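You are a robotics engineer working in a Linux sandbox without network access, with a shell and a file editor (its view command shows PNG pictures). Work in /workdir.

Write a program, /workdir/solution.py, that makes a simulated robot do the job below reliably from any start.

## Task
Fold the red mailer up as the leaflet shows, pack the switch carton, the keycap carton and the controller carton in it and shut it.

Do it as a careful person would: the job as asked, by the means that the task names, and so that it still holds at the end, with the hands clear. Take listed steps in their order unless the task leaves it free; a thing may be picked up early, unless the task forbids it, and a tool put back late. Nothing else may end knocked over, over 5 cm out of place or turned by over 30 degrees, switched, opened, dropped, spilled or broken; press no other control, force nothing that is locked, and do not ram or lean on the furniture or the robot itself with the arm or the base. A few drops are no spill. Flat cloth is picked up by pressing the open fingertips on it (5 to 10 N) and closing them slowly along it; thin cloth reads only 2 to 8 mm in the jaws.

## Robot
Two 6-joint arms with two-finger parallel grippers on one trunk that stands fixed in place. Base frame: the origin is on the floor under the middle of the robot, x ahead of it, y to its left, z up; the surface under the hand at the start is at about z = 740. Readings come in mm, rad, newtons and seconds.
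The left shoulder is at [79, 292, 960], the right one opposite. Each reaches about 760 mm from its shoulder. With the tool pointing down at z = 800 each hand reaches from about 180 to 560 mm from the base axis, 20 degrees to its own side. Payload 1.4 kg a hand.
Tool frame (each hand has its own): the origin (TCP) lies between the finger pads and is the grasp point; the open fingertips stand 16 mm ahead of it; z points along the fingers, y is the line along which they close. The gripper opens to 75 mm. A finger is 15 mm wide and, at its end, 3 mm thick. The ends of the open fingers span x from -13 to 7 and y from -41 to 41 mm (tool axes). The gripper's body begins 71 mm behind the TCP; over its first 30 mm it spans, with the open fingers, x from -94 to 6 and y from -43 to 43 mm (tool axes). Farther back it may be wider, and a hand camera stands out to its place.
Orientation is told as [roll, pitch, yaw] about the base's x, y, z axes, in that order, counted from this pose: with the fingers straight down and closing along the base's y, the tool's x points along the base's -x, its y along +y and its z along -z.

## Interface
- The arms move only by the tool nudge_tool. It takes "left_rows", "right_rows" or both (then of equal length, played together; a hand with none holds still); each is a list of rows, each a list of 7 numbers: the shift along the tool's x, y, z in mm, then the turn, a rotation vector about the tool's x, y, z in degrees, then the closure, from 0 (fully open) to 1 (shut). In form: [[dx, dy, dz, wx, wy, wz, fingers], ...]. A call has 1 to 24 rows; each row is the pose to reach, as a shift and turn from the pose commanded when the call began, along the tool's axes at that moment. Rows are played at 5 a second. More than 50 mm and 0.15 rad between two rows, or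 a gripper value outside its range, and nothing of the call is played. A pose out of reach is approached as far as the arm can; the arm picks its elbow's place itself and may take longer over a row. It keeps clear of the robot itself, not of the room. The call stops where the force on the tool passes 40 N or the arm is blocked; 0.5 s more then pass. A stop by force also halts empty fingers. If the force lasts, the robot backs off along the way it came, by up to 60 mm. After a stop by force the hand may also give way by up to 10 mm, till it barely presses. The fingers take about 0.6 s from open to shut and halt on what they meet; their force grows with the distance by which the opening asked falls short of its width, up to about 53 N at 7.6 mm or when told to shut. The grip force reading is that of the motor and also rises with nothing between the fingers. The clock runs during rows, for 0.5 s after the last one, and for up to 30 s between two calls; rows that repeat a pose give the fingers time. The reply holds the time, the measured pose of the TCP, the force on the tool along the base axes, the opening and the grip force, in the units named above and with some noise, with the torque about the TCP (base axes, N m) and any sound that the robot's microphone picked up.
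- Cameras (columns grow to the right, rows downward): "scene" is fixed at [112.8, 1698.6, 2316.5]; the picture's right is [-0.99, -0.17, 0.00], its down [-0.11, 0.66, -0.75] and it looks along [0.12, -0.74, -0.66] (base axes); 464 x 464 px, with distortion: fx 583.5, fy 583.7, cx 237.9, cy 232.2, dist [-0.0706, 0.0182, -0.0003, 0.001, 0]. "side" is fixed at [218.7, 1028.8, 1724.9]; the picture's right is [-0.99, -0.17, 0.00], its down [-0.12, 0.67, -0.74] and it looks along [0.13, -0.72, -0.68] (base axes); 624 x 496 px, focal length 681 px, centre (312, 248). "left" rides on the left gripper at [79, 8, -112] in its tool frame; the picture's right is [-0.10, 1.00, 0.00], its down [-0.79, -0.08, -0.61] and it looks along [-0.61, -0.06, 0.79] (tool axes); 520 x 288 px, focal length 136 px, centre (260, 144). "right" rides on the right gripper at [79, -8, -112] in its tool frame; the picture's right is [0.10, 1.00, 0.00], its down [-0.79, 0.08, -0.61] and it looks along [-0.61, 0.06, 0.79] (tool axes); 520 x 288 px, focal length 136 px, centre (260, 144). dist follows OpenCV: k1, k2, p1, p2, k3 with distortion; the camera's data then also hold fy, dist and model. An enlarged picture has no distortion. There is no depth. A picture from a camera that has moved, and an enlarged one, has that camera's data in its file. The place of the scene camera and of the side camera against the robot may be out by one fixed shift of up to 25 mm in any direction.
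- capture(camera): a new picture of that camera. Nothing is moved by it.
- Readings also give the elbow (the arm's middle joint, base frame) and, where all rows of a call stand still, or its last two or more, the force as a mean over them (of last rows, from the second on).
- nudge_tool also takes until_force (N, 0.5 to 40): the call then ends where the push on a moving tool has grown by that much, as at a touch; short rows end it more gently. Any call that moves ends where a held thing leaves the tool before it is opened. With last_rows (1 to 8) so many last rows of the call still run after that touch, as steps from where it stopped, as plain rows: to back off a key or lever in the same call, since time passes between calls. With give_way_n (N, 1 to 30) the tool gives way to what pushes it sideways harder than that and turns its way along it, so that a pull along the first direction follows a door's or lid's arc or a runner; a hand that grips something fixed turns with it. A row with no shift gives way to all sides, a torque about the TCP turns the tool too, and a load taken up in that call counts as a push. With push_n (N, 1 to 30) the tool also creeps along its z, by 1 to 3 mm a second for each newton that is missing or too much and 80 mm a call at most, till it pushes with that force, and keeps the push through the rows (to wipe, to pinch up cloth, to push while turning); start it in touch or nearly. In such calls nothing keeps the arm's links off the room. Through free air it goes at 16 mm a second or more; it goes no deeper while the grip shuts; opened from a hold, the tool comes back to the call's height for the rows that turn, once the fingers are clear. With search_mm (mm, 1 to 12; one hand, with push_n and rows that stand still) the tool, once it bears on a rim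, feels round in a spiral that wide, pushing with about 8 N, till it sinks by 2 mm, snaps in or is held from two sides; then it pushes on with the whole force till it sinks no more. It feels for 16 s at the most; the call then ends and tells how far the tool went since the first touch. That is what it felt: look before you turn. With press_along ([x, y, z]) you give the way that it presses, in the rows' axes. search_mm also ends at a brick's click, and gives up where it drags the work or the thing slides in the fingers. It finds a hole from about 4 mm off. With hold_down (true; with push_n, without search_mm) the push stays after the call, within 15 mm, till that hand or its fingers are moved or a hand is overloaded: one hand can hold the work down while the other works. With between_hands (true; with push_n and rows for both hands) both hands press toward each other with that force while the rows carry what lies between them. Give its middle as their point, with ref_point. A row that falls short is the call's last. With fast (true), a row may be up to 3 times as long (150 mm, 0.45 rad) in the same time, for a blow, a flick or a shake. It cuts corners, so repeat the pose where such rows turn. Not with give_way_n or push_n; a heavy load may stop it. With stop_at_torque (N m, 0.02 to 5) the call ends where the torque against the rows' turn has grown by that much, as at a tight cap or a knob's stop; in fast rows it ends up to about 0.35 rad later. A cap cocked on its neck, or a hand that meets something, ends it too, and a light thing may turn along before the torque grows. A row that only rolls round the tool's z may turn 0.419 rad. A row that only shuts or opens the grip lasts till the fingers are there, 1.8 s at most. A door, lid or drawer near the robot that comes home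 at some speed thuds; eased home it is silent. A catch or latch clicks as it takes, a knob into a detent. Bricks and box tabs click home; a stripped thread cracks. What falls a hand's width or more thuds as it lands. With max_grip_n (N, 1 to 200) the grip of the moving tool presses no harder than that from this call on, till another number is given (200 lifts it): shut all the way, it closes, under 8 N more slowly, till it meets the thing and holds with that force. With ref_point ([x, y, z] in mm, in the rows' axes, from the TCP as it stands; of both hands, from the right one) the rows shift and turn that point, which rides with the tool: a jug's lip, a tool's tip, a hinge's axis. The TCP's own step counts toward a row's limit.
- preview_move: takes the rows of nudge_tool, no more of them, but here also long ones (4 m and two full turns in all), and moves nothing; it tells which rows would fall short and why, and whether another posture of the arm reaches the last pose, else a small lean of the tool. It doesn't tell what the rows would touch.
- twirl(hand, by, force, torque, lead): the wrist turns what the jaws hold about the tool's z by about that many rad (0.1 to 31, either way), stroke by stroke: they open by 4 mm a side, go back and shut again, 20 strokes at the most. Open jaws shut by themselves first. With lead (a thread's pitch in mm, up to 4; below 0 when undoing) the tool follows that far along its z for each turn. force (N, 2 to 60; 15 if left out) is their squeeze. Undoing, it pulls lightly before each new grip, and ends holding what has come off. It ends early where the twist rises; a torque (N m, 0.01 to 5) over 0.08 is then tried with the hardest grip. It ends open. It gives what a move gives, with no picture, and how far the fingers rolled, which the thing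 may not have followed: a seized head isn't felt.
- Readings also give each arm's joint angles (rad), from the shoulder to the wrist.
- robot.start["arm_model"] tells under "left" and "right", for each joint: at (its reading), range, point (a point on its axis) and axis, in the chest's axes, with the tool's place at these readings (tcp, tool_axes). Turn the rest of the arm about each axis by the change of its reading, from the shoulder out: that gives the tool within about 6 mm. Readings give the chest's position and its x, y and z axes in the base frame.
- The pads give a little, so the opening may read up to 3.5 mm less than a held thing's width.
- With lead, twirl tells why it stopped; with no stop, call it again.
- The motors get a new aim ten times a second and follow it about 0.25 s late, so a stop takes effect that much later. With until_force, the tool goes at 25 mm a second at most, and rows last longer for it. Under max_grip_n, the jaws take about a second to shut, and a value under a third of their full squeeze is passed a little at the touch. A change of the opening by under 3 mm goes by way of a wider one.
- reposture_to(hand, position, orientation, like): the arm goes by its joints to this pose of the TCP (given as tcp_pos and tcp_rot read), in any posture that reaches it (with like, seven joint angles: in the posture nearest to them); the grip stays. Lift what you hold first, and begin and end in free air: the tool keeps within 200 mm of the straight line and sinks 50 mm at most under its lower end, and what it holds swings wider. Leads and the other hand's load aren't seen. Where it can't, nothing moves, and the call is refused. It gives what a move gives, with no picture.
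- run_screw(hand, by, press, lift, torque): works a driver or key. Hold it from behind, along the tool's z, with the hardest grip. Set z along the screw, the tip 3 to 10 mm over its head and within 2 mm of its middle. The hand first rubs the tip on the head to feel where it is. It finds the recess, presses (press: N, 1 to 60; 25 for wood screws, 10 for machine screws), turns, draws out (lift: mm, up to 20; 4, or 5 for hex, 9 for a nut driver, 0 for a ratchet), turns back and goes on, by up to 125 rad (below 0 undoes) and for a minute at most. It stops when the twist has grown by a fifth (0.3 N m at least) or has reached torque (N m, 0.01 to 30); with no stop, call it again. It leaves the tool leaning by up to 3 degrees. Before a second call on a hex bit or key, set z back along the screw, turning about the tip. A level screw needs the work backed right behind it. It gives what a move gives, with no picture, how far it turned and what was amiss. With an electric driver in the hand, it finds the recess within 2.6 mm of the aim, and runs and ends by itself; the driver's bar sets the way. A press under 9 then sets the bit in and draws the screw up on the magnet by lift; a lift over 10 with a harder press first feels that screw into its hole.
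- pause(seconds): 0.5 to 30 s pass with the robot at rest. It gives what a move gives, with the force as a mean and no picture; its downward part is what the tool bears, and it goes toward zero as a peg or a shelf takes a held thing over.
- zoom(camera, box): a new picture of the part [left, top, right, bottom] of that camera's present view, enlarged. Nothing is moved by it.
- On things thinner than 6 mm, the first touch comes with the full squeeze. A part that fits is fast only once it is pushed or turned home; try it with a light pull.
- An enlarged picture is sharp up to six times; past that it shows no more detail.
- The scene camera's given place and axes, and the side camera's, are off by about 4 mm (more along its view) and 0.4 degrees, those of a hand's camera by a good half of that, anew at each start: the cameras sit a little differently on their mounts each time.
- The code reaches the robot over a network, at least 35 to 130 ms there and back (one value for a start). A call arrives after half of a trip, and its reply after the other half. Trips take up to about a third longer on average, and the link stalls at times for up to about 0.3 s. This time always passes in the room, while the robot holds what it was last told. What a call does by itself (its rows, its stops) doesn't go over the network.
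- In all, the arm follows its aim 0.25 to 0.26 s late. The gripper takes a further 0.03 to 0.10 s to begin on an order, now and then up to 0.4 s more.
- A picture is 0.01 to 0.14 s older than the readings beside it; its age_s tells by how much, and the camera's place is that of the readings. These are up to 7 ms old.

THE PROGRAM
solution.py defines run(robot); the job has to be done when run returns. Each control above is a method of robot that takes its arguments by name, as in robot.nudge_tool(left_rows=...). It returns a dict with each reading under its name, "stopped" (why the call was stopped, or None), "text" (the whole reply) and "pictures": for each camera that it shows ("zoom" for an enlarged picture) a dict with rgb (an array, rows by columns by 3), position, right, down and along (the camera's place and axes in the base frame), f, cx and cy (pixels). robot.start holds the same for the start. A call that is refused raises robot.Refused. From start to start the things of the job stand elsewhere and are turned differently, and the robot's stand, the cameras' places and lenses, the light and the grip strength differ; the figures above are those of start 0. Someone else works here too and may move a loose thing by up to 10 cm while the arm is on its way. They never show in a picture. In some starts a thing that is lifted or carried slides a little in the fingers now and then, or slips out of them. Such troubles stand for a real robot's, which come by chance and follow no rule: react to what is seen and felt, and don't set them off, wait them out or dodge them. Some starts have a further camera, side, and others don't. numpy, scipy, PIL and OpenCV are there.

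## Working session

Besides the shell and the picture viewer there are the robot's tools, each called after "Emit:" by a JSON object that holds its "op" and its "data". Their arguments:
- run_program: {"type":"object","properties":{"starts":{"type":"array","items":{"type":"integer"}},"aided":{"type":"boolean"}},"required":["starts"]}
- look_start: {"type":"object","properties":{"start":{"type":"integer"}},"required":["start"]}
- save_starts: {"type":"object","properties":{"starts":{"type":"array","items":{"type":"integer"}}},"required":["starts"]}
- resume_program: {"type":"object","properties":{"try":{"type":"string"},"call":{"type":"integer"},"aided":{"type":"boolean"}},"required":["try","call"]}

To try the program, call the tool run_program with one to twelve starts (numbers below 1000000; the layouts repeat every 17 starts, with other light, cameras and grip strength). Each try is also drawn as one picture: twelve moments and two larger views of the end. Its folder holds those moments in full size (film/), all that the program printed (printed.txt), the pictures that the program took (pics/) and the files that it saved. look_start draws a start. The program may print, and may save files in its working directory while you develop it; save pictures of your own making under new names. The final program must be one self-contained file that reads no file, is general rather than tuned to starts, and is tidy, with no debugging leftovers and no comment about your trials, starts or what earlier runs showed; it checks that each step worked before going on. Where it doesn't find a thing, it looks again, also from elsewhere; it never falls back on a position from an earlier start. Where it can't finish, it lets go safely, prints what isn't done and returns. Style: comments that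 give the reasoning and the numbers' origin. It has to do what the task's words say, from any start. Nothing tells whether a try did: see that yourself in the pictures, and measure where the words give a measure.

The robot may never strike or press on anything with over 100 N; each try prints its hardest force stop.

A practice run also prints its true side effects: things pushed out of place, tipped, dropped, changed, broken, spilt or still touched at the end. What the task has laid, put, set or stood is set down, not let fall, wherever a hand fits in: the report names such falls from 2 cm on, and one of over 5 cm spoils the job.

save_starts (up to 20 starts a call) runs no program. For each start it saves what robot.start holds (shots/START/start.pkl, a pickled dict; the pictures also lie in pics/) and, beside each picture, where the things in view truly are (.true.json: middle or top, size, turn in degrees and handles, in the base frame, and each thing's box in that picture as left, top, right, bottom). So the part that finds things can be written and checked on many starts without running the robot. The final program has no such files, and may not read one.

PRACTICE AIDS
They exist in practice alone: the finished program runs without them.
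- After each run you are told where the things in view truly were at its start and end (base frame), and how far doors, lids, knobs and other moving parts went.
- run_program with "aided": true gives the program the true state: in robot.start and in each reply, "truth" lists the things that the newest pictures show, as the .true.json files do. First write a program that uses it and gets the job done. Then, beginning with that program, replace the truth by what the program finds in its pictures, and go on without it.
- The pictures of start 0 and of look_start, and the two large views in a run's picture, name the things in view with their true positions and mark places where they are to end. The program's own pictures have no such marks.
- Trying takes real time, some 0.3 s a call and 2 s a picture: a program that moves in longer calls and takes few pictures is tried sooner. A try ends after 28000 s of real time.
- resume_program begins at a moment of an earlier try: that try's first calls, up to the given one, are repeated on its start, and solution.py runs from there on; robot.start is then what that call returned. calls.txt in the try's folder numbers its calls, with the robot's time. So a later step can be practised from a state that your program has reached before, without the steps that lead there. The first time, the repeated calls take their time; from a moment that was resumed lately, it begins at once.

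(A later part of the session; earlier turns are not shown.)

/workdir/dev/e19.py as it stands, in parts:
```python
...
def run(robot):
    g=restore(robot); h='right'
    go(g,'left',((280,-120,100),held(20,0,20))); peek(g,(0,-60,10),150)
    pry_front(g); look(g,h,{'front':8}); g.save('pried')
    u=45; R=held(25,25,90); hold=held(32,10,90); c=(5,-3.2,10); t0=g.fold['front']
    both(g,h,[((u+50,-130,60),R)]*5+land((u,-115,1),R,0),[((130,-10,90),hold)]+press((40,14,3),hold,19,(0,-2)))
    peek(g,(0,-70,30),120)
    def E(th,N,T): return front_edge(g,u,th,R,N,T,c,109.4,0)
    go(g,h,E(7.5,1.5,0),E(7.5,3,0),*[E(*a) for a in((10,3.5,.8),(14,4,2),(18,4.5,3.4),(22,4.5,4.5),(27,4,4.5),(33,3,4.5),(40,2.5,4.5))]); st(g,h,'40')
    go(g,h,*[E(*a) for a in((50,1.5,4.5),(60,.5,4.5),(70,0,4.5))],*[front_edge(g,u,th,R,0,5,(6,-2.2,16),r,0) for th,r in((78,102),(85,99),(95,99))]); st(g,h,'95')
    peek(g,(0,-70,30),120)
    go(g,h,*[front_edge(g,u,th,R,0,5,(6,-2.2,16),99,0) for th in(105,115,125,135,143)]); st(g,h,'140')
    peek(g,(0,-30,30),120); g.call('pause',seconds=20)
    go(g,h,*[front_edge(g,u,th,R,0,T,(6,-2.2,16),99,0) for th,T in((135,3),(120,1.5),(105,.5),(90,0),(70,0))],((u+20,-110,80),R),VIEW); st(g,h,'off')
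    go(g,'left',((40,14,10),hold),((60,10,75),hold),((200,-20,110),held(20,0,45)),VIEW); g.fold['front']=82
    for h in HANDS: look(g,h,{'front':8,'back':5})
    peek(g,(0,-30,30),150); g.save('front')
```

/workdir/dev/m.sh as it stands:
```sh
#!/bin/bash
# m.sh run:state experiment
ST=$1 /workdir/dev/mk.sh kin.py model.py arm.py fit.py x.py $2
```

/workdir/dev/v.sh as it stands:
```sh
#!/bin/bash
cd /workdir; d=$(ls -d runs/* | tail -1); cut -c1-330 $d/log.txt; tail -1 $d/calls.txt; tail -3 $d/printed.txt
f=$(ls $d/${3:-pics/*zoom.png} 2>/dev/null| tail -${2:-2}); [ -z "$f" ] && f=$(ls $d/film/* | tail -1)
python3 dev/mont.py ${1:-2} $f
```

```bash
cd /workdir/dev && cat kin.py model.py arm.py
```

```text
import numpy as np, cv2, pickle, time
from scipy.spatial.transform import Rotation as Rot
R_DOWN = np.diag([-1., 1., -1.])
def rotvec(v): return cv2.Rodrigues(np.asarray(v, float))[0]
def logrot(R): return Rot.from_matrix(R).as_rotvec()
def rx(d): return rotvec([np.radians(d),0,0])
def ry(d): return rotvec([0,np.radians(d),0])
def rz(d): return rotvec([0,0,np.radians(d)])
def unit(v):
    v=np.asarray(v,float); return v/np.linalg.norm(v)
def pose(p=(0,0,0),R=np.eye(3)):
    T=np.eye(4); T[:3,:3]=R; T[:3,3]=p; return T
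def inv(T):
    return pose(-T[:3,:3].T@T[:3,3],T[:3,:3].T)
def apply(T,P): return np.asarray(P,float)@T[:3,:3].T+T[:3,3]
def from_rpy(r): return Rot.from_euler('xyz',r).as_matrix()@R_DOWN
def to_rpy(R): return Rot.from_matrix(R@R_DOWN).as_euler('xyz')
def blend(A,B,s):
    return pose(A[:3,3]*(1-s)+B[:3,3]*s, A[:3,:3]@rotvec(s*logrot(A[:3,:3].T@B[:3,:3])))
def axes(z,y):
    z=unit(z); y=unit(np.asarray(y,float)-z*np.dot(y,z)); return np.c_[np.cross(y,z),y,z]
JOINTS=[0,1,3,4,5,6]
class Chain:
    def __init__(s,m,chest):
        s.at=np.array(m['at'])[JOINTS]; s.rng=np.array(m['range'])[JOINTS]
        s.pt=np.array(m['point'])[JOINTS]+chest; s.ax=np.array([unit(a) for a in np.array(m['axis'])[JOINTS]])
        s.T0=pose(np.array(m['tcp'])+chest,Rot.from_matrix(np.array(m['tool_axes']).T).as_matrix())
    def fk(s,q,full=False):
        R=np.eye(3); t=np.zeros(3); P=np.zeros((6,3)); A=np.zeros((6,3))
        for i in range(6):
            P[i]=R@s.pt[i]+t; A[i]=R@s.ax[i]
            R=R@rotvec(s.ax[i]*(q[i]-s.at[i])); t=P[i]-R@s.pt[i]
        T=pose(t,R)@s.T0
        if not full: return T
        return T,np.r_[np.cross(A,T[:3,3]-P).T,A.T],P
    def ik(s,T,q=None,margin=0.0,n=40):
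        q=np.array(s.at if q is None else q,float); W=np.array([1,1,1,200,200,200.])
        for _ in range(n):
            F,J,_p=s.fk(q,True)
            e=np.r_[T[:3,3]-F[:3,3],logrot(T[:3,:3]@F[:3,:3].T)]*W
            if np.linalg.norm(e)<.05: break
            J=J*W[:,None]
            d=np.linalg.solve(J.T@J+25*np.eye(6),J.T@e)
            q=np.clip(q+d*min(1,.4/np.abs(d).max()),s.rng[:,0]+margin,s.rng[:,1]-margin)
        return q,np.linalg.norm(e)
CARD=3.0
def mirrored(half): return half+[(-u,v) for u,v in half[::-1]]
def flipped(pts,su,sv=1):
    out=[(u*su,v*sv) for u,v in pts]; return out if su*sv>0 else out[::-1]
EAR=[(90,55),(133,55),(137.4,59.3),(137.4,91.7),(112.8,105.9),(90,107.4)]
PANELS={'base':(None,None,None,mirrored([(93,-51.5),(93,51.5)])),
 'front':('base',(0,-51.5),(0,-1),mirrored([(0,-98.6),(5.6,-100),(9.6,-104),(11,-109.4),(90,-109.4),(90,-51.5)])),
 'back':('base',(0,51.5),(0,1),mirrored([(90,51.5),(90,110)])),
 'lid':('back',(0,110),(0,1),mirrored([(82.3,110),(82.3,209.6)])),
 'tuck':('lid',(0,209.6),(0,1),mirrored([(77.3,209.6),(77.3,240),(75.6,248.3),(70.8,255.3),(63.8,259.9),(55.5,261.6)]))}
for _s,_u in(('R',1),('L',-1)):
    PANELS['outer'+_s]=('base',(93*_u,0),(_u,0),flipped([(93,-51.5),(99,-53),(151.3,-53),(151.3,53),(99,53),(93,51.5)],_u))
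    PANELS['top'+_s]=('outer'+_s,(151.3*_u,0),(_u,0),flipped([(151.3,-48.9),(158.1,-48.7),(158.1,48.7),(151.3,48.9)],_u))
    PANELS['inner'+_s]=('top'+_s,(158.1*_u,0),(_u,0),flipped([(158.1,-48.7),(214,-45.5),(214,45.5),(158.1,48.7)],_u))
    PANELS['fear'+_s]=('front',(90*_u,0),(_u,0),flipped(EAR,_u,-1))
    PANELS['bear'+_s]=('back',(90*_u,0),(_u,0),flipped(EAR,_u))
    PANELS['wing'+_s]=('lid',(82.3*_u,0),(_u,0),flipped([(82.3,113.4),(90.4,114.2),(97.5,117.3),(104.9,122.4),(115,132.1),(123,142.5),(131,155),(131,186),(82.3,203.2)],_u))
def panel_poses(angles):
    out={}
    for n,(par,at,d,_) in PANELS.items():
        if par is None: out[n]=np.eye(4); continue
        R=rotvec(np.array([d[1],-d[0],0])*np.radians(angles.get(n,0.))); p=np.array([*at,CARD/2])
        out[n]=out[par]@pose(p-R@p,R)
    return out
def flat_outline(step=3.):
    polys=[np.array(p[3],'f4') for p in PANELS.values()]; P=[];N=[]
    for pl in polys:
        for a,b in zip(pl,np.roll(pl,-1,0)):
            L=np.linalg.norm(b-a)
            if L<3: continue
            t=(b-a)/L; nrm=np.array([t[1],-t[0]]); k=max(1,int(L/step))
            for i in range(k):
                p=a+t*L*(i+.5)/k
                if all(cv2.pointPolygonTest(o,tuple(map(float,p+nrm*d)),False)<0 for o in polys for d in(1,3,5,7)):
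                    P.append([*p,CARD]);N.append([*nrm,0])
    return np.array(P),np.array(N)
OUT_P,OUT_N=flat_outline()
def cam_pose(pic): return pose(pic['position'],Rot.from_matrix(np.c_[pic['right'],pic['down'],pic['along']]).as_matrix())
def project(pic,X):
    z=np.maximum(X[...,2],1e-3); x=X[...,0]/z; y=X[...,1]/z
    if 'dist' in pic:
        k1,k2,p1,p2,k3=pic['dist']; r=np.minimum(x*x+y*y,1.5); k=1+r*(k1+r*(k2+r*k3))
        x,y=x*k+2*p1*x*y+p2*(r+2*x*x),y*k+p1*(r+2*y*y)+2*p2*x*y
    return np.stack([x*pic['f']+pic['cx']-.5,y*pic.get('fy',pic['f'])+pic['cy']-.5],-1)
def sample(img,xy):
    return cv2.remap(img,xy[...,0].astype('f4'),xy[...,1].astype('f4'),cv2.INTER_LINEAR,borderMode=cv2.BORDER_CONSTANT,borderValue=0)
def fit_flat(pic,T,reach=(30,30,20,12,8,5,3,2,2,2)):
    """T: blank in camera"""
    rgb=pic['rgb'].astype('f4'); H,W=rgb.shape[:2]
    red=rgb[...,0]-rgb[...,1]; lum=rgb[...,1]
    isred=(red>.35*rgb[...,0])&(red>15)&(rgb[...,2]>.6*lum); top=np.median(red[isred]) if isred.any() else 50; gr=np.median(lum[isred])
    for w in reach:
        X=apply(T,OUT_P); xy=project(pic,X); t=np.cross(OUT_N,[0,0,1])
        tt=project(pic,apply(T,OUT_P+t))-xy; nn=project(pic,apply(T,OUT_P+OUT_N))-xy
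        n=np.c_[tt[:,1],-tt[:,0]]; n/=np.linalg.norm(n,axis=1)[:,None]+1e-9; n*=np.sign((n*nn).sum(1))[:,None]
        ok=(X[:,2]>20)&(xy[:,0]>3)&(xy[:,0]<W-4)&(xy[:,1]>3)&(xy[:,1]<H-4)
        s=np.arange(-w-6,w+8.1,.5); L=xy[:,None]+s[None,:,None]*n[:,None]
        a=sample(red,L); l=sample(lum,L)
        k=np.arange(12,len(s)-16)
        gdt=a[:,k-2]+a[:,k-1]-a[:,k+1]-a[:,k+2]
        good=(a[:,k-6]>.6*top)&(a[:,k+6]<.45*top)&(np.maximum(l[:,k+8],l[:,k+15])>gr*1.15)
        sc=np.where(good,gdt,0)*(1-.5*np.abs(s[k])/w); j=sc.argmax(1); I=np.arange(len(j))
        ok&=sc[I,j]>.25*top
        jj=np.clip(j[:,None]+np.arange(-3,4),0,len(k)-1); gw=np.maximum(gdt[I[:,None],jj]-.3*gdt[I,j][:,None],0)
        d=(gw*s[k][jj]).sum(1)/(gw.sum(1)+1e-9)
        if ok.sum()<20: return T,0,99
        X=X[ok];n=n[ok];d=d[ok]; c=X.mean(0)
        g3=np.c_[n*pic['f']/X[:,2:],-(n*X[:,:2]).sum(1)*pic['f']/X[:,2]**2]
        J=np.c_[g3,np.cross(X-c,g3)]; x=np.zeros(6); pr=np.diag([1,1,1,200**2,200**2,200**2])*(.002*w*w)
        for sg in(w,w/2,w/4,w/6):
            wt=1/(1+((d-J@x)/sg)**2); x=np.linalg.solve(J.T@(J*wt[:,None])+pr,J.T@(wt*d))
        R=rotvec(x[3:]); T=pose(c+x[:3]-R@c,R)@T
    return T,int(ok.sum()),float(np.median(np.abs(d-J@x)))
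import base64
HANDS=('left','right'); TABLE=740.
TIP=np.array([1.,0,16]); APEX=np.array([7.3,38.6,13.])
STICK=np.array([.003,.0065,.005,.004,.004,.004])
SPRING=np.array([80,80,80,10,10,10.])
LASH_TORQUE=np.array([1,1,1,.05,.03,.01])
PAR_MEAN=np.r_[np.zeros(6),[0,.001,0,.006,.006,0],[0,0,0,.001,.001,.001],np.zeros(12)]
PAR_SIGMA=np.r_[np.radians([.5,.7,.7,1.4,1.4,1.4]),[.0005,.001,.001,.004,.004,.003],[.001]*6,[.7]*3,np.radians([.25]*3),[2.]*3,np.radians([.7,.7,.2])]
def log(*a):
    with open('log.txt','a') as f: print(*[np.round(x,1).tolist() if isinstance(x,np.ndarray) else (round(float(x),2) if isinstance(x,float) else x) for x in a],file=f)
def rec(**k):
    with open('rec.pkl','ab') as f: pickle.dump(k,f)
def twist(x): return pose(x[:3],rotvec(x[3:]))
def gap(A,B): return np.r_[A[:3,3]-B[:3,3],logrot(A[:3,:3]@B[:3,:3].T)]
def tip_pose(p,R): return pose(np.asarray(p,float)-R@TIP,R)
class Stop(Exception): pass
class Arm:
    def __init__(s,name,start):
        s.name=name; s.chain=Chain(start['arm_model'][name],np.array(start['chest position']))
        s.cmd=pose(start[name+'_tcp_pos'],from_rpy(start[name+'_tcp_rot'])); s.aim=s.cmd; s.grip=0.
        s.q=s.chain.at.copy(); s.qaim=s.q.copy(); s.side=np.zeros(6); s.trim=np.zeros(6); s.push=np.zeros(6); s.qcmd=s.q.copy()
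        s.cam=inv(s.cmd)@cam_pose(start['pictures'][name]); s.par=PAR_MEAN.copy()
    def sag(s,q):
        F,J,P=s.chain.fk(q,True); com=[(P[1]+P[2])/2,(P[2]+P[3])/2,P[4],(P[5]*2+F[:3,3])/3]
        return np.array([sum(m*np.cross(c-P[i],[0,0,-.00981])@J[3:,i] for c,m,f in zip(com,(1.5,1,.8,.9),(1,2,3,5)) if f>=i) for i in range(6)])
    def bent(s,par,sag): return par[:6]+par[6:12]*sag+par[12:18]*np.tanh(sag/LASH_TORQUE)
    def stand(s,par): return pose(s.chain.pt[0])@twist(par[24:])@pose(-s.chain.pt[0])
    def true(s,q=None,par=None,sag=None):
        q=s.q if q is None else q; par=s.par if par is None else par
        return s.stand(par)@s.chain.fk(q+s.bent(par,s.sag(q) if sag is None else sag))@twist(par[18:24])
    def joints(s,T,q,margin=0.):
        qt,e=s.chain.ik(inv(s.stand(s.par))@T@inv(twist(s.par[18:24])),q+s.par[:6],margin)
        return qt-s.bent(s.par,s.sag(qt)),e
    def give(s,q):
        F,J,_=s.chain.fk(q,True); return np.r_[J[:3]+np.cross(J[3:].T,F[:3,:3]@TIP).T,J[3:]].T/1000/SPRING[:,None]
    def command(s,T,F):
        q,e=s.joints(T,s.qaim)
        if e>2: log('  unreachable',s.name,e,q,T[:3,3]); raise Stop('unreachable')
        qc=q+s.give(q)@F
        s.side=np.clip(s.side+(q-s.qaim)/.004,-1,1); s.qaim=q; s.aim=T; s.push=F; s.qcmd=qc+STICK*s.side+s.trim
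        return s.chain.fk(s.qcmd)
    def felt(s):
        w=np.array([.2,.2,.2,1,1,1])*SPRING/10
        return np.linalg.lstsq(s.give(s.q)[:,:3]*w[:,None],(s.qcmd-s.q-STICK*s.side)*w,rcond=None)[0]
    def tip(s): return apply(s.true(),TIP)
class Rig:
    def __init__(s,robot,state=None):
        s.robot=robot; s.truth={}; s.calls=0; s.views=[]
        if state: s.__dict__.update(state)
        else: s.arm={h:Arm(h,robot.start) for h in HANDS}; s.fixed={c:p for c,p in robot.start['pictures'].items() if c not in HANDS}
        s.note(robot.start)
    def save(s,name):
        st={k:v for k,v in s.__dict__.items() if k not in('robot','r')}
        st['arm']={h:{k:(v.__dict__ if k=='chain' else v) for k,v in a.__dict__.items()} for h,a in s.arm.items()}
        st['fixed']={c:{**p,'rgb':np.zeros(p['rgb'].shape[:2]+(0,))} for c,p in s.fixed.items()}
        pickle.dump(st,open('st_%s.pkl'%name,'wb')); log('== saved',name,'call',s.calls,'t',s.r['t'])
    def call(s,name,**k):
        s.calls+=1; return s.note(getattr(s.robot,name)(**k))
    def note(s,r):
        for e in r.get('truth',[]): s.truth[e['name'].replace('red mailer ','')]=e
        s.fresh=[e['name'].replace('red mailer ','') for e in r.get('truth',[])]
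        if 'left_tcp_pos' in r:
            s.r=r
            for h,a in s.arm.items(): a.q=np.array(r[h+'_joint angles'])[JOINTS]
        return r
    def angles(s):
        m=s.truth['red mailer']
        return ' '.join('%s=%d'%(SHORT.get(k,k),s.truth[k]['now']) for k in sorted(s.fresh) if 'now' in s.truth[k] and abs(s.truth[k]['now'])>.5)+' | %d %d %d y%d t%s'%(*m['centre'],m['yaw'],m.get('tilt'))
    def play(s,paths,grips={},**kw):
        n=max(len(p) for p in paths.values())
        for first in range(0,n,24):
            args={}
            for h,p in paths.items():
                a=s.arm[h]; I=inv(a.cmd); a.grip=grips.get(h,a.grip); rows=[]
                for i in range(first,min(n,first+24)):
                    a.cmd=a.command(*p[min(i,len(p)-1)]); D=I@a.cmd
                    rows.append([*map(float,D[:3,3]),*map(float,np.degrees(logrot(D[:3,:3]))),float(a.grip)])
                args[h+'_rows']=rows
            r=s.call('nudge_tool',**args,**kw)
            rec(kind='move',aim={h:a.aim for h,a in s.arm.items()},true={h:a.true() for h,a in s.arm.items()},r={k:v for k,v in r.items() if k not in('pictures','text')})
            extra=[l for l in r['text'].split('\n') if not l.startswith(('left_','right_','chest','t:','stops so far')) and 'joints allow' not in l]
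            if r['stopped'] or extra: log('  !!',r['stopped'],extra)
            if r['stopped']: s.resync(); raise Stop(r['stopped'])
            if 'out of reach' in r['text']: raise Stop('short')
        return r
    def resync(s):
        for h,a in s.arm.items():
            a.cmd=pose(s.r[h+'_tcp_pos'],from_rpy(s.r[h+'_tcp_rot'])); a.qaim=a.q.copy(); a.qcmd=a.q.copy(); a.aim=a.true(); a.push=np.zeros(6); a.side=np.zeros(6)
    def line(s,h,*Ts,mm=35,rad=.11):
        out=[]; A,F=s.arm[h].aim,s.arm[h].push
        for B in Ts:
            B,G=B if isinstance(B,tuple) else (B,np.zeros(6)); dF=np.linalg.norm((G-F)*[1,1,.6,.005,.005,.005])
            d=gap(A,B); n=int(max(1,np.ceil(np.linalg.norm(d[:3])/mm+dF/3),np.ceil(np.linalg.norm(d[3:])/rad+dF/4)))
            out+=[(blend(A,B,k),F+(G-F)*k) for k in np.arange(1,n+1)/n]; A,F=B,G
        return out
    def go(s,h,*Ts,grip=None,mm=35,**kw):
        return s.play({h:s.line(h,*Ts,mm=mm)},{} if grip is None else {h:grip},**kw)
    def both(s,L,R,mm=35,grips={}):
        return s.play({'left':s.line('left',*L,mm=mm),'right':s.line('right',*R,mm=mm)},grips)
    def err(s,h): return s.arm[h].tip()-apply(s.arm[h].aim,TIP)
    def force(s,h): return np.array(s.r[h+'_force'])
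    def snap(s,cam): return s.call('capture',camera=cam)['pictures'][cam]
    def zoom(s,cam,box): return s.call('zoom',camera=cam,box=[float(b) for b in box])['pictures']['zoom']
    def zoom_at(s,cam,P,half):
        pic=s.fixed[cam]; X=apply(inv(cam_pose(pic)),P); x,y=project(pic,X); w=half/X[2]*pic['f']; H,W=pic['rgb'].shape[:2]
        return s.zoom(cam,[max(0,x-w),max(0,y-w),min(W,x+w),min(H,y+w)])
    def at(s,u,v,z=0): return apply(s.B,[u,v,z])
SHORT={'front wall':'front','back wall':'back','tuck flap':'tuck'}
for _w,_s in(('left','L'),('right','R')):
    for _a,_b in(('outer wall','outer'),('wall top','top'),('inner wall','inner'),('front ear','fear'),('back ear','bear'),('lid wing','wing')): SHORT[_w+' '+_a]=_b+_s
def restore(robot):
    st=pickle.loads(base64.b64decode(STATE))
    for h,d in st['arm'].items():
        a=Arm.__new__(Arm); a.push=np.zeros(3); a.qcmd=d['q']; a.__dict__.update(d); a.push=np.r_[a.push,0,0,0][:6]; a.chain=Chain.__new__(Chain); a.chain.__dict__.update(d['chain']); st['arm'][h]=a
    return Rig(robot,st)
def find_tips(g,h):
    a=g.arm[h]; pic=g.zoom(h,[205,105,315,165]); R=cv2.GaussianBlur(pic['rgb'][...,0].astype('f4'),(0,0),1)
    seen=[]; I=inv(a.cam)
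    for sg in(-1,1):
        x,y=project(pic,apply(I,APEX*[1,sg,1])).astype(int); x0,y0=max(0,x-45),max(0,y-45)
        w=R[y0:y+60,x0:x+45]; dark=w<(np.median(w[:12])+np.percentile(w[-30:],15))/2
        n,lab,stats,_=cv2.connectedComponentsWithStats(dark.astype('u1')); k=1+stats[1:,4].argmax(); ys,xs=np.nonzero(lab==k)
        top=ys<=ys.min()+3; seen.append([xs[top].mean()+x0,ys.min()+y0-.5])
    from scipy.optimize import least_squares
    o=least_squares(lambda d:(project(pic,apply(I,APEX*np.array([[1,-1,1],[1,1,1]])+d))-seen).ravel(),np.zeros(3))
    log('tips',h,o.x,o.fun); a.cam=pose(-o.x)@a.cam
def solve_calibration(g):
    from scipy.optimize import least_squares
    B0=g.B; n=len(PAR_MEAN)
    def unpack(x): return {'left':PAR_MEAN+x[:n]*PAR_SIGMA,'right':PAR_MEAN+x[n:2*n]*PAR_SIGMA},B0@pose([*x[-3:-1],0],rz(x[-1]))
    def res(x):
        par,B=unpack(x); out=[x[:-3]]
        for h,q,sag,T in g.views:
            out.append(gap(g.arm[h].true(q,par[h],sag),B@T@inv(g.arm[h].cam))*[2,2,2,500,500,500])
        return np.concatenate(out)
    o=least_squares(res,np.zeros(2*n+3),max_nfev=4); par,g.B=unpack(o.x)
    for h in HANDS: g.arm[h].par=par[h]; g.arm[h].aim=g.arm[h].true(g.arm[h].qaim)
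    log('calib',o.fun[2*n:].reshape(-1,6).std(0),g.B[:3,3],np.degrees(logrot(g.B[:3,:3]))[2]); rec(kind='calib',x=o.x)
def view(g,h):
    a=g.arm[h]; pic=g.snap(h); T,n,res=fit_flat(pic,inv(a.true()@a.cam)@g.B)
    if n>100 and res<.2: g.views.append((h,a.q.copy(),a.sag(a.q),inv(T)))
    else: log('bad view',h,n,res)
    return inv(T)@inv(a.cam)
def calibrate(g):
    c=g.B[:3,3]
    for h,sg in(('right',-1),('left',1)):
        o='left' if h=='right' else 'right'
        g.go(o,pose([300,-330*sg,900],R_DOWN))
        for k,(dx,dy,z,yaw,pitch,roll) in enumerate([(40,40,110,20,0,0),(0,0,70,80,-15,0),(-40,20,80,70,0,-25),(30,90,70,40,-30,10),(100,140,70,0,0,25),(100,50,90,-15,-15,-20),(80,40,70,60,-25,15)]):
            T=pose(c+[dx,dy*sg,z],rz(-sg*yaw)@ry(pitch)@rx(-sg*roll)@R_DOWN); g.go(h,T,T)
            if k==0: find_tips(g,h)
            view(g,h)
    solve_calibration(g)
```

```bash
cd /workdir/dev && cat fit.py tail.py clr.py dry.py e13.py e15.py
```

```text
def rim_points(step=4.):
    out=[]
    for k,(par,at,d,poly) in enumerate(PANELS.values()):
        pl=np.array(poly,float)
        for a,b in zip(pl,np.roll(pl,-1,0)):
            L=np.linalg.norm(b-a); t=(b-a)/(L+1e-9); n=int(L/step)
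            out+=[[k,*(a+t*L*(i+.5)/n),t[1],-t[0]] for i in range(n)]
    out=np.array(out); z=np.zeros((len(out),1))
    return out[:,0].astype(int),np.c_[out[:,1:3],z],np.c_[out[:,3:],z]
RIM_K,RIM_P,RIM_N=rim_points()
NAMES=list(PANELS)
def carried(name):
    """Panels that a crease moves."""
    return [name]+[m for n,p in PANELS.items() if p[0]==name for m in carried(n)]
MOVED={n:np.isin(RIM_K,[NAMES.index(m) for m in carried(n)]) for n in NAMES}
def facing(T):
    """Panel pose in a camera, shifted to the face that the camera sees."""
    return T@pose([0,0,CARD*(inv(T)[2,3]>CARD/2)])
def draw(pic,T,angles):
    mask=np.zeros(pic['rgb'].shape[:2],'u1')
    for n,P in panel_poses(angles).items():
        X=apply(facing(T@P),np.c_[PANELS[n][3],np.zeros(len(PANELS[n][3]))])
        if X[:,2].min()>10: cv2.fillPoly(mask,[np.round(project(pic,X)*16).astype('i4')],1,shift=4)
    return cv2.morphologyEx(mask,cv2.MORPH_CLOSE,np.ones((3,3),'u1'))
def colours(pic):
    """Per pixel: is it card, is it plainly something else (lit and not red)."""
    if 'card' not in pic:
        R,G,B=cv2.GaussianBlur(pic['rgb'].astype('f4'),(0,0),.6).transpose(2,0,1)
        pic['card']=(R-G>.38*R)&(R-G>10)&(B>.6*G)&(B<1.6*G+5)
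        pic['green']=np.median(G[pic['card']]) if pic['card'].any() else 40
        pic['other']=(R-G<.25*R)&(G>1.15*pic['green'])
    return pic['card'],pic['other']
def edge_offsets(pic,T,angles,reach):
    """Silhouette points of the model (camera frame), their picture normals and how far off the seen edge lies."""
    card,other=colours(pic); H,W=card.shape
    F=np.array([facing(T@P) for P in panel_poses(angles).values()])[RIM_K]
    turn=lambda V:np.einsum('nij,nj->ni',F[:,:3,:3],V)
    X=turn(RIM_P)+F[:,:3,3]; xy=project(pic,X)
    t=project(pic,X+turn(np.cross(RIM_N,[0,0,1])))-xy; out=project(pic,X+turn(RIM_N))-xy
    n=np.c_[t[:,1],-t[:,0]]; n/=np.linalg.norm(n,axis=1)[:,None]+1e-9; n*=np.sign((n*out).sum(1))[:,None]
    m=sample(draw(pic,T,angles),xy[:,None]+np.array([-4,-2,2,3.5,5,7])[None,:,None]*n[:,None])
    I=np.nonzero((X[:,2]>20)&(xy>3).all(1)&(xy<[W-4,H-4]).all(1)&m[:,:2].all(1)&~m[:,2:].any(1))[0]
    if len(I)<10: return I[:0],X[:0],n[:0],np.zeros(0),len(I)
    s=np.arange(-reach-6,reach+8.1,.5); L=xy[I,None]+s[None,:,None]*n[I,None]
    rgb=pic['rgb'].astype('f4'); a=sample(rgb[...,0]-rgb[...,1],L); c=sample(card.astype('f4'),L)>.5; o=sample(other.astype('f4'),L)>.5
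    k=np.arange(12,len(s)-16); drop=a[:,k-2]+a[:,k-1]-a[:,k+1]-a[:,k+2]
    good=c[:,k-5]&~c[:,k+5]&(o[:,k+8]|o[:,k+15])
    score=np.where(good,drop,0)*(1-.5*np.abs(s[k])/reach); j=score.argmax(1); r=np.arange(len(j))
    jj=np.clip(j[:,None]+np.arange(-3,4),0,len(k)-1); w=np.maximum(drop[r[:,None],jj]-.3*drop[r,j][:,None],0)
    d=(w*s[k][jj]).sum(1)/(w.sum(1)+1e-9); ok=score[r,j]>5
    return I[ok],X[I[ok]],n[I[ok]],d[ok],len(I)
def fit_box(shots,B,angles,free={},reach=(14,10,6,4,3,2,2),cam_sigma=(.7,.003)):
    """shots: (picture, camera pose). free: crease -> how far (degrees) it may be off."""
    angles={**{n:0. for n in free},**angles}; names=list(free); m=3+len(names); cams=[C for _,C in shots]
    sigma=np.r_[50,50,.5,np.radians([free[n] for n in names]),np.tile(np.repeat(cam_sigma,3),len(shots))]; total=np.zeros(len(sigma))
    for w in reach:
        Js=[];ds=[];seen=0; P=panel_poses(angles)
        for i,((pic,_),C) in enumerate(zip(shots,cams)):
            T=inv(C)@B; I,X,n,d,cnt=edge_offsets(pic,T,angles,w); seen+=cnt
            g=np.c_[n*pic['f']/X[:,2:],-(n*X[:,:2]).sum(1)*pic['f']/X[:,2]**2]
            about=lambda A,ax:(np.cross(A[:3,:3]@ax,X-A[:3,3])*g).sum(1)
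            J=np.zeros((len(d),len(sigma))); J[:,:2]=g@T[:3,:2]; J[:,2]=about(T,[0,0,1])
            for j,name in enumerate(names):
                _,at,o,_=PANELS[name]; J[:,3+j]=about(T@P[name]@pose([*at,CARD/2]),[o[1],-o[0],0])*MOVED[name][I]
            J[:,m+6*i:m+6*i+6]=-np.c_[g,np.cross(X,g)]; Js.append(J);ds.append(d)
        J=np.vstack(Js); d=np.concatenate(ds)
        if len(d)<20: return B,angles,dict(n=0,share=0,res=9,sd=sigma[:m])
        x=np.zeros(len(sigma))
        for sg in(w,w/2,w/4,max(.3,w/6)):
            wt=1/(1+((d-J@x)/sg)**2)/(.5*w)**2; A=J.T@(J*wt[:,None])+np.diag(sigma**-2); x=np.linalg.solve(A,J.T@(wt*d)-total/sigma**2)
        total+=x; B=B@pose([*x[:2],0],rotvec([0,0,x[2]]))
        for name,dx in zip(names,x[3:]): angles[name]+=np.degrees(dx)
        cams=[C@twist(x[m+6*i:m+6*i+6]) for i,C in enumerate(cams)]
    e=np.abs(d-J@x); sd=np.sqrt(np.diag(np.linalg.inv(A)))[:m]*np.r_[1,1,[57.3]*(m-2)]
    return B,angles,dict(n=int((e<1).sum()),share=(e<1).sum()/seen,res=float(np.median(e)),sd=sd,cams=cams)
def overlay(pic,C,B,angles,k=2):
    im=cv2.resize(pic['rgb'][...,::-1],None,fx=k,fy=k,interpolation=cv2.INTER_CUBIC)
    for n,P in panel_poses(angles).items():
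        X=apply(facing(inv(C)@B@P),np.c_[PANELS[n][3],np.zeros(len(PANELS[n][3]))])
        if X[:,2].min()>10: cv2.polylines(im,[np.round(((project(pic,X)+.5)*k-.5)*16).astype('i4')],True,(0,255,255),1,cv2.LINE_AA,4)
    return im
_run=run
def run(robot):
    import traceback
    try: _run(robot)
    except Exception as e: log('EXC',repr(e)[:200],[f.lineno for f in traceback.extract_tb(e.__traceback__)])
def hand_points(open_=0.):
    """(name, points in the tool frame, radius)"""
    s=np.array([0,6,12,17,24,32,40,48,54,60,64,68,70]); back=np.interp(s,[0,17,32,48,60,68],[-4,-18,-30,-46,-67,-92]); th=np.interp(s,[0,13,29,49,70],[2.2,4.8,8.3,17.5,26])
    F=[];T=[]
    for si,b,t in zip(s,back,th):
        for x in np.linspace(b,6,6):
            for y in(open_/2,open_/2+t):
                for sg in(-1,1): (T if si<15 else F).append([x,sg*y,16-si])
    rails=[[x,y,z] for x in np.linspace(-94,6,7) for y in np.linspace(-43,43,7) for z in(-71,-94)]
    return [('tip',np.array(T),0),('fin',np.array(F),0),('rail',np.array(rails),0),('motor',np.array([[-44,0,z] for z in(-100,-120,-140,-160)]),30),
      ('cam',np.array([[x,0,-122] for x in(20,45,70)]),7),('cam',np.array([[88,0,-122]]),19)]
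def arm_points(a,T,open_=0.):
    q,e=a.chain.ik(T,a.chain.at); F,J,P=a.chain.fk(q,True); ax=J[3:,4]
    out=[(n,apply(T,p),r) for n,p,r in hand_points(open_)]
    out+=[('m5',np.array([P[4]+ax*k for k in(40,20,0,-22)]),32),('wrist',np.array([P[3],(P[3]+P[4])/2]),38),('fore',np.linspace(P[3],P[2],8),32)]
    return out,q,e
def card_dist(X,angles,skip=()):
    best=(1e9,None)
    for n,P in panel_poses(angles).items():
        if n in skip: continue
        Y=apply(inv(P),X); pl=np.array(PANELS[n][3],'f4')
        d=np.array([np.hypot(max(0,-cv2.pointPolygonTest(pl,(float(y[0]),float(y[1])),True)),y[2]-1.5)-1.5 for y in Y])
        if d.min()<best[0]: best=(d.min(),n)
    return best
def clear(g,ws,angles,tag='',limit=15,open_=0.):
    """ws: hand -> waypoint"""
    A={}; msg=[]
    for h,w in ws.items():
        T=W(g,h,*w)[0]; A[h],q,e=arm_points(g.arm[h],T,open_ if np.isscalar(open_) else open_.get(h,0))
        m=np.degrees(np.minimum(q-g.arm[h].chain.rng[:,0],g.arm[h].chain.rng[:,1]-q))
        if e>1 or m.min()<8: msg.append('%s IK e=%.0f j%d m=%.0f'%(h[0],e,m.argmin()+1,m.min()))
        for n,X,r in A[h]:
            d,k=card_dist(apply(inv(g.B),X),angles)
            if d-r<limit and n!='tip': msg.append('%s.%s-%s %.0f'%(h[0],n,k,d-r))
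            if n!='tip' and X[:,2].min()-r-TABLE<5: msg.append('%s.%s-table %.0f'%(h[0],n,X[:,2].min()-r-TABLE))
            D=np.maximum(np.abs(X[:,[0,2]]-[0,823])-[160,27],0); ds=np.linalg.norm(D,axis=1).min()-r
            if ds<limit: msg.append('%s.%s-shelf %.0f'%(h[0],n,ds))
    if len(A)==2:
        d=min((np.linalg.norm(X[:,None]-Y,axis=2).min()-r-s,n+'/'+m) for n,X,r in A['left'] for m,Y,s in A['right'])
        if d[0]<limit+25: msg.append('hands %s %.0f'%(d[1],d[0]))
    print(tag,'|',', '.join(msg))
class G0: pass
def dry(x=420,y=0):
    s=pickle.load(open('/workdir/shots/3/start.pkl','rb')); g=G0(); g.arm={h:Arm(h,s) for h in HANDS}; g.B=pose([x,y,TABLE],rz(-90)); g.fold={}; return g
"""dry.py run:state eN.py : play an experiment with perfect tracking and print tight spots."""
from off import *
import base64
use('kin.py','model.py','arm.py','fit.py','x.py','clr.py',*sys.argv[2:])
n,name=sys.argv[1].split(':'); STATE=base64.b64encode(open(rundir(int(n))+'/st_%s.pkl'%name,'rb').read())
os.makedirs('/tmp/dry',exist_ok=True); os.chdir('/tmp/dry')
def poly_dist(Y,pl):
    a=pl; b=np.roll(pl,-1,0); t=b-a; D=Y[:,None,:2]-a; s=np.clip((D*t).sum(2)/((t*t).sum(1)+1e-9),0,1)
    d=np.linalg.norm(D-s[...,None]*t,axis=2).min(1)
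    cr=((a[:,1]>Y[:,1:2])!=(b[:,1]>Y[:,1:2]))&(D[...,0]<t[:,0]*D[...,1]/(t[:,1]+1e-12))
    return np.hypot(np.where(cr.sum(1)%2,0,d),Y[:,2]-1.5)-1.5
PL={n:np.array(p[3],float) for n,p in PANELS.items()}
LINK=('m5','wrist','fore')
def play(s,paths,grips={},**kw):
    n=max(len(p) for p in paths.values()); worst={}; PP={k:inv(s.B@P) for k,P in panel_poses(s.fold).items()}
    def note(k,d,lim,i):
        if d<lim and d<worst.get(k,(1e9,))[0]: worst[k]=(d,i)
    A={h:arm_points(s.arm[h],s.arm[h].aim,75*(1-s.arm[h].grip))[0] for h in HANDS}
    for i in range(n):
        for h,p in paths.items():
            a=s.arm[h]; a.grip=grips.get(h,a.grip); T,F=p[min(i,len(p)-1)]; old=a.cmd; a.limited=kw.get('max_grip_n',200 if not getattr(a,'limited',0) else 0)<100
            a.cmd=a.command(T,F); a.q=a.qaim.copy(); d=gap(old,a.cmd)
            if np.linalg.norm(d[:3])>50 or np.linalg.norm(d[3:])>.15: note(h[0]+' ROW TOO LONG',0,1,i)
            m=np.degrees(np.minimum(a.qcmd-a.chain.rng[:,0],a.chain.rng[:,1]-a.qcmd)); note('%s.j%d'%(h[0],m.argmin()+1),m.min(),6,i)
            A[h]=arm_points(a,T,(63 if a.grip==1 and getattr(a,'limited',0) else 75*(1-a.grip)))[0]
            for part,X,r in A[h]:
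                if part!='tip':
                    for k,I in PP.items(): note('%s.%s-%s'%(h[0],part,k),poly_dist(apply(I,X),PL[k]).min()-r,3 if part=='fin' else 8,i)
                note('%s.%s-table'%(h[0],part),X[:,2].min()-r-TABLE,-.7 if part=='tip' else 4,i)
                D=np.maximum(np.abs(X[:,[0,2]]-[0,823])-[160,27],0); note('%s.%s-shelf'%(h[0],part),np.linalg.norm(D,axis=1).min()-r,10,i)
        C={h:arm_points(s.arm[h],s.arm[h].cmd)[0] for h in HANDS}
        for (p,X,r),(_,X2,_) in zip(A['left'],C['left']):
            for (q,Y,t),(_,Y2,_) in zip(A['right'],C['right']):
                note('hands',np.linalg.norm(X[:,None]-Y,axis=2).min()-r-t,12,i)
                if (p in LINK and q in LINK+('motor','rail')) or (q in LINK and p in('motor','rail')):
                    note('LINKS '+p+'/'+q,np.linalg.norm(X2[:,None]-Y2,axis=2).min()-r-t,(10 if 'rail' in(p,q) else 25),i)
    s.t=getattr(s,'t',0)+n*.2+.5
    if worst: print('   [%d rows]'%n,', '.join('%s %.0f@%d'%(k,*v) for k,v in worst.items()))
    return s.r
Rig.play=play; Rig.call=lambda s,n,**k: s.r; Rig.note=lambda s,r:r; Rig.save=lambda s,n:print('save',n,'t+',getattr(s,'t',0))
class Any(dict):
    def __missing__(s,k): return 63 if 'width' in k else 0
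Rig.r=Any(); Rig.angles=lambda s:''
log=print; look=peek=lambda *a,**k:None
def st(g,h,*a): print(*a)
class R_: start={}
run(R_)
def run(robot):
    g=restore(robot); g.fold={}
    hold=held(30,0,90); c=(6,0,13); O=np.zeros(3)
    def P(b,R,N,c=c,r=196,T=None):
        lid=np.interp(b,[0,14,25],[0,10,9]); p=on_panel(g,'wingR',(103,r,3),back=b,lid=lid); d=unit((p-[0,51.5,0])*[0,1,1])
        T=np.interp(b,[0,14,25],[0,2,1.5]) if T is None else T; return (p,R,-N*d+T*np.array([0,-d[2],d[1]])+[-.3*N*d[1],0,0],c)
    R=held(8,18,-10)
    both(g,'right',[((105,205,40),R,O,c),((105,205,9),R,O,c),((105,203,3),R,(0,0,-1),c)],press((5,-20,3),hold,18))
    peek(g,(0,120,40),200)
    go(g,'right',((103,196,3),R,(-.5,-2,-1),c),((103,196,3),R,(-1.2,-4.5,-1),c),*[P(b,held(8,max(18,b+14),-10),4.5) for b in (0,1,2,4,6,8,10,12,14,16,18,21,24,27,31,35,39)]); st(g,'right','pass1')
    p=P(39,R,0)[0]; go(g,'right',(p+[5,15,10],held(8,45,-10),O,c),((106,215,60),R,O,c),((105,208,8),R,O,c)); st(g,'right','off')
    c2=(6,0,2)
    go(g,'right',((103,196,19),R,(-1,-3,0),c2),*[P(b,R,4,c2) for b in(10,14,18,24,30,38,46)]); st(g,'right','46')
    go(g,'right',*[P(b,held(15,10,-10),N,c2) for b,N in((54,3),(62,2),(70,1),(78,0),(86,0),(94,0))]); st(g,'right','94')
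    peek(g,(0,50,80),200)
    R=held(15,10,-10)
    go(g,'right',*[P(b,R,0,c2,r,0) for b,r in((80,196),(65,199),(50,204),(35,210))]); st(g,'right','off')
    go(g,'left',((5,-20,40),hold),((142,15,40),held(35,-5)),*press((142,15,3),held(35,-5),18)); st(g,'left','hold')
    g.save('back2')
    go(g,'right',*[P(b,R,N,c2,196,T) for b,N,T in((40,2,.3),(50,2,.5),(60,2,.8),(70,1,1),(80,0,1.2),(90,0,1.5))],*[P(b,held(20,0,0),0,(6,0,15),184) for b in(100,110,120,130,140,144)]); st(g,'right','140')
    peek(g,(0,0,80),200)
    g.call('pause',seconds=20)
    go(g,'right',*[P(b,held(20,0,0),0,(6,0,15),184,0) for b in(130,115,100,85,70,60)]); st(g,'right','off')
    peek(g,(0,0,80),200); g.save('back3')
def run(robot):
    g=restore(robot)
    for h,(x,y,yaw),to in(('left',(494,246,55),(430,370)),('right',(490,-217,1),(480,-370)),('right',(352,-318,-103+180),(370,-370))):
        T=tip_pose([x+2,y,744],rz(yaw)@R_DOWN); U=tip_pose([*to,744.5],R_DOWN)
        g.go(h,lifted(T,60),lifted(T,30),T,T,grip=0); g.go(h,T,T,grip=1,max_grip_n=20); log(g.r[h+'_gripper_width'],g.r[h+'_grip_force'])
        g.go(h,lifted(T,25),lifted(U,25),lifted(U,5),U,U); g.go(h,U,grip=0.2,max_grip_n=200); g.go(h,lifted(U,60))
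    for h in HANDS: g.arm[h].grip=1
    up=[((220,-110,100),held(10,0,20))]; both(g,'right',up,up)
    look(g,'right',{'back':10,'lid':5,'wingR':10})
    drag(g,pose([448,0,TABLE],rz(-90)))
    for h in HANDS: look(g,h,{'back':10,'lid':5,'wingR':10},h)
    g.save('B')
    c=(-5.5,0,13); R=held(25,25,0); u=22
    both(g,'right',[((u,-120,40),R,O,c),((u,-118,9),R,O,c),((u,-116,3),R,(0,0,-1),c)],[((120,-10,90),held(35,10,90))]+press((45,15,3),held(35,10,90),19))
    peek(g,(0,-40,40),170); look(g,'right',{},'near')
    go(g,'right',((u,-109.4,3),R,(0,2,-1),c),((u,-109.4,3),R,(0,6,-1),c),*[front_edge(g,u,th,held(25,min(25,30-th),0),7.5,min(4.5,th*.35),c) for th in(0,2,4,6,8,10,12,15,18,21,24,27,30)]); st(g,'right','pass1')
    peek(g,(0,-70,30),100)
    go(g,'right',((u,-118,35),held(25,0,0),O,c),((u,-122,20),R,O,c),((u,-120,3),R,O)); st(g,'right','off'); g.save('f1')
    peek(g,(0,-70,30),100)
```

```bash
cd /workdir/dev && sed -i "s/; t0=g.fold\['front'\]//" e19.py && python3 dry.py 29:B e19.py; ./m.sh 29:B e19.py; cat mk.sh off.py mont.py; ls ../start0 ../start0/pics; ls ../pics | head -50
```

```text
shut 63 0
up 63 0
save pried t+ 15.600000000000001
40
95
   [5 rows] hands 3@4
140
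   [18 rows] hands 4@0
off
save front t+ 34.800000000000004
#!/bin/bash
# mk.sh files... ; ST=run:name embeds a saved state
cd /workdir/dev; cat "$@" tail.py > ../solution.py
if [ -n "$ST" ]; then f=$(ls /workdir/runs/$(printf %03d ${ST%%:*})_*/st_${ST##*:}.pkl); echo "STATE='$(base64 -w0 $f)'" >> ../solution.py; fi
python3 -m py_compile ../solution.py
import sys,glob,os; sys.path.insert(0,'/workdir/dev')
from mont import mont
def use(*fs):
    g=sys._getframe(1).f_globals
    for f in fs: exec(compile(open('/workdir/dev/'+f).read(),f,'exec'),g)
def rundir(n=None):
    return sorted(glob.glob('/workdir/runs/*'))[-1] if n is None else glob.glob('/workdir/runs/%03d_*'%n)[0]
def recs(n=None):
    import pickle
    out=[]
    with open(rundir(n)+'/rec.pkl','rb') as f:
        while True:
            try: out.append(pickle.load(f))
            except EOFError: return out
import sys,cv2,numpy as np
def mont(ims,out,cols=3):
    ims=[cv2.imread(i) if isinstance(i,str) else i for i in ims]
    h=max(i.shape[0] for i in ims); w=max(i.shape[1] for i in ims); n=(len(ims)+cols-1)//cols
    W=np.zeros((h*n,w*cols,3),np.uint8)
    for k,i in enumerate(ims): W[k//cols*h:k//cols*h+i.shape[0],k%cols*w:k%cols*w+i.shape[1]]=i
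    cv2.imwrite(out,W)
if __name__=='__main__': mont(sys.argv[2:],'/workdir/pics/m.png',int(sys.argv[1]))
../start0:
pics

../start0/pics:
000_left.json
000_left.png
000_right.json
000_right.png
000_scene.json
000_scene.png
000_side.json
000_side.png
leaf.png
m.png
m0.png
m12.png
m6.png
ortho.png
```

Emit:
{"op": "resume_program", "data": {"try": "029_start3", "call": 80, "aided": true}}

```text
start 3: the program ran to its end; ended at 224 s after 24 calls; force stops 0; side effects: none; picture: runs/037_start3/film.png
truly, at the start (base frame, mm): red mailer middle [313.0, 25.0, 741.0], turned -89.0 degrees; switch carton middle [493.0, 246.0, 749.0], turned -125.0 degrees; red mailer inside top [317.0, 25.0, 743.0], turned -89.0 degrees; keycap carton middle [352.0, -318.0, 748.0], turned -103.0 degrees; controller carton middle [471.0, -212.0, 748.0], turned -173.0 degrees; red mailer right inner wall middle [317.0, -161.0, 741.0], turned to -0.0 degrees (shut 90.0, open 0.0); red mailer right wall top middle [316.0, -130.0, 741.0], turned to -0.0 degrees (shut 90.0, open 0.0); red mailer right outer wall middle [316.0, -97.0, 741.0], turned to -0.0 degrees (shut 90.0, open 0.0); red mailer right back ear middle [394.0, -85.0, 741.0], turned to 0.0 degrees (shut 90.0, open 0.0); red mailer right front ear middle [236.0, -89.0, 741.0], turned to -0.0 degrees (shut 90.0, open 0.0); red mailer left front ear middle [231.0, 135.0, 741.0], turned to -0.0 degrees (shut 90.0, open 0.0); red mailer front wall middle [232.0, 23.0, 741.0], turned to 0.0 degrees (shut 90.0, open 0.0); red mailer right lid wing middle [475.0, -74.0, 741.0], turned to 0.0 degrees (shut 90.0, open 0.0); red mailer left outer wall middle [309.0, 147.0, 741.0], turned to -0.0 degrees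 (shut 90.0, open 0.0); red mailer left wall top middle [309.0, 180.0, 741.0], turned to -0.0 degrees (shut 90.0, open 0.0); red mailer left inner wall middle [308.0, 211.0, 741.0], turned to -0.0 degrees (shut 90.0, open 0.0)
truly, at the end (base frame, mm): red mailer middle [442.0, 3.0, 741.0], turned -90.0 degrees; switch carton middle [425.0, 371.0, 749.0], turned 180.0 degrees; red mailer inside top [446.0, 3.0, 743.0], turned -90.0 degrees; keycap carton middle [367.0, -370.0, 748.0], turned -180.0 degrees; controller carton middle [479.0, -371.0, 748.0], turned -180.0 degrees; red mailer right front ear middle [364.0, -110.0, 745.0], turned to 0.0 degrees (shut 90.0, open 0.0); red mailer left front ear middle [363.0, 115.0, 745.0], turned to 0.1 degrees (shut 90.0, open 0.0); red mailer left inner wall middle [442.0, 189.0, 742.0], turned to 0.1 degrees (shut 90.0, open 0.0); red mailer left wall top middle [442.0, 157.0, 742.0], turned to -0.1 degrees (shut 90.0, open 0.0); red mailer right inner wall middle [443.0, -184.0, 742.0], turned to 0.1 degrees (shut 90.0, open 0.0); red mailer right wall top middle [443.0, -152.0, 742.0], turned to -0.1 degrees (shut 90.0, open 0.0); red mailer left outer wall middle [442.0, 125.0, 742.0], turned to 0.2 degrees (shut 90.0, open 0.0); red mailer right outer wall middle [443.0, -120.0, 742.0], turned to 0.3 degrees (shut 90.0, open 0.0); red mailer front wall middle [362.0, 2.0, 745.0], turned to 7.4 degrees (shut 90.0, open 0.0); red mailer left back ear middle [502.0, 115.0, 768.0], turned to -0.9 degrees (shut 90.0, open 0.0); red mailer right lid wing middle [522.0, -100.0, 846.0], turned to 8.3 degrees (shut 90.0, open 0.0)
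truly, parts that move: red mailer right inner wall turns from 90 (shut) to 0 (open) degrees: -0 at the start, -0 to 0.1 on the way, 0.1 at the end; red mailer right wall top turns from 90 (shut) to 0 (open) degrees: -0 at the start, -0.1 to -0 on the way, -0.1 at the end; red mailer right outer wall turns from 90 (shut) to 0 (open) degrees: -0 at the start, -0 to 0.3 on the way, 0.3 at the end; red mailer right back ear turns from 90 (shut) to 0 (open) degrees: 0 at the start, -0.9 to 0 on the way, -0.9 at the end; red mailer right front ear turns from 90 (shut) to 0 (open) degrees: -0 at the start, -0 to 0.1 on the way, 0 at the end; red mailer left front ear turns from 90 (shut) to 0 (open) degrees: -0 at the start, -0 to 0.1 on the way, 0.1 at the end; red mailer front wall turns from 90 (shut) to 0 (open) degrees: 0 at the start, 0 to 7.5 on the way, 7.4 at the end; red mailer right lid wing turns from 90 (shut) to 0 (open) degrees: 0 at the start, 0 to 8.4 on the way, 8.3 at the end
```

```bash
cd /workdir/dev && ./v.sh 3 6
```

```text
shut 63.4 15.5 [60.1, -80.2, -0.3] F [-0.0, -1.8, -23.9] back=74 bearR=0 wingR=8 | 445 2 741 y-90 t0
up 34.4 0.1 [58.5, -65.1, 6.7] F [-0.3, -2.4, -17.9] back=74 front=5 bearR=0 wingR=8 | 445 2 742 y-90 t0
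look  [443.8, 2.5] -90.54 {'front': 3} 207 0.61 0.07 T: front=4 bearR=0 wingR=8 | 441 3 741 y-91 t0
== saved pried call 91 t 181.3
40 [26.8, -64.9, 60.2] F [0.1, 0.5, -0.6] back=73 front=7 bearL=0 | 442 2 741 y-90 t0
95 [36.8, -21.9, 69.4] F [0.2, -0.2, 0.3] back=73 front=7 bearL=0 bearR=0 | 442 2 741 y-90 t0
140 [43.9, -11.4, 35.8] F [-0.6, 2.6, -4.7] back=73 front=7 bearL=0 bearR=0 | 442 2 741 y-90 t0
off [170.1, -120.6, 109.0] F [0.1, 0.0, 0.7] back=73 front=7 bearL=0 bearR=0 | 443 3 741 y-90 t0
look  [445.4, 1.9] -89.98 {'front': 83, 'back': 71} 138 0.34 0.08 T: front=7 bearL=0 wingR=8 | 442 3 741 y-90 t0
look  [446.4, 2.1] -90.09 {'front': 85, 'back': 70} 136 0.33 0.07 T: front=7 bearL=0 wingR=8 | 442 3 741 y-90 t0
== saved front call 104 t 223.3
104 224.0 s zoom
```

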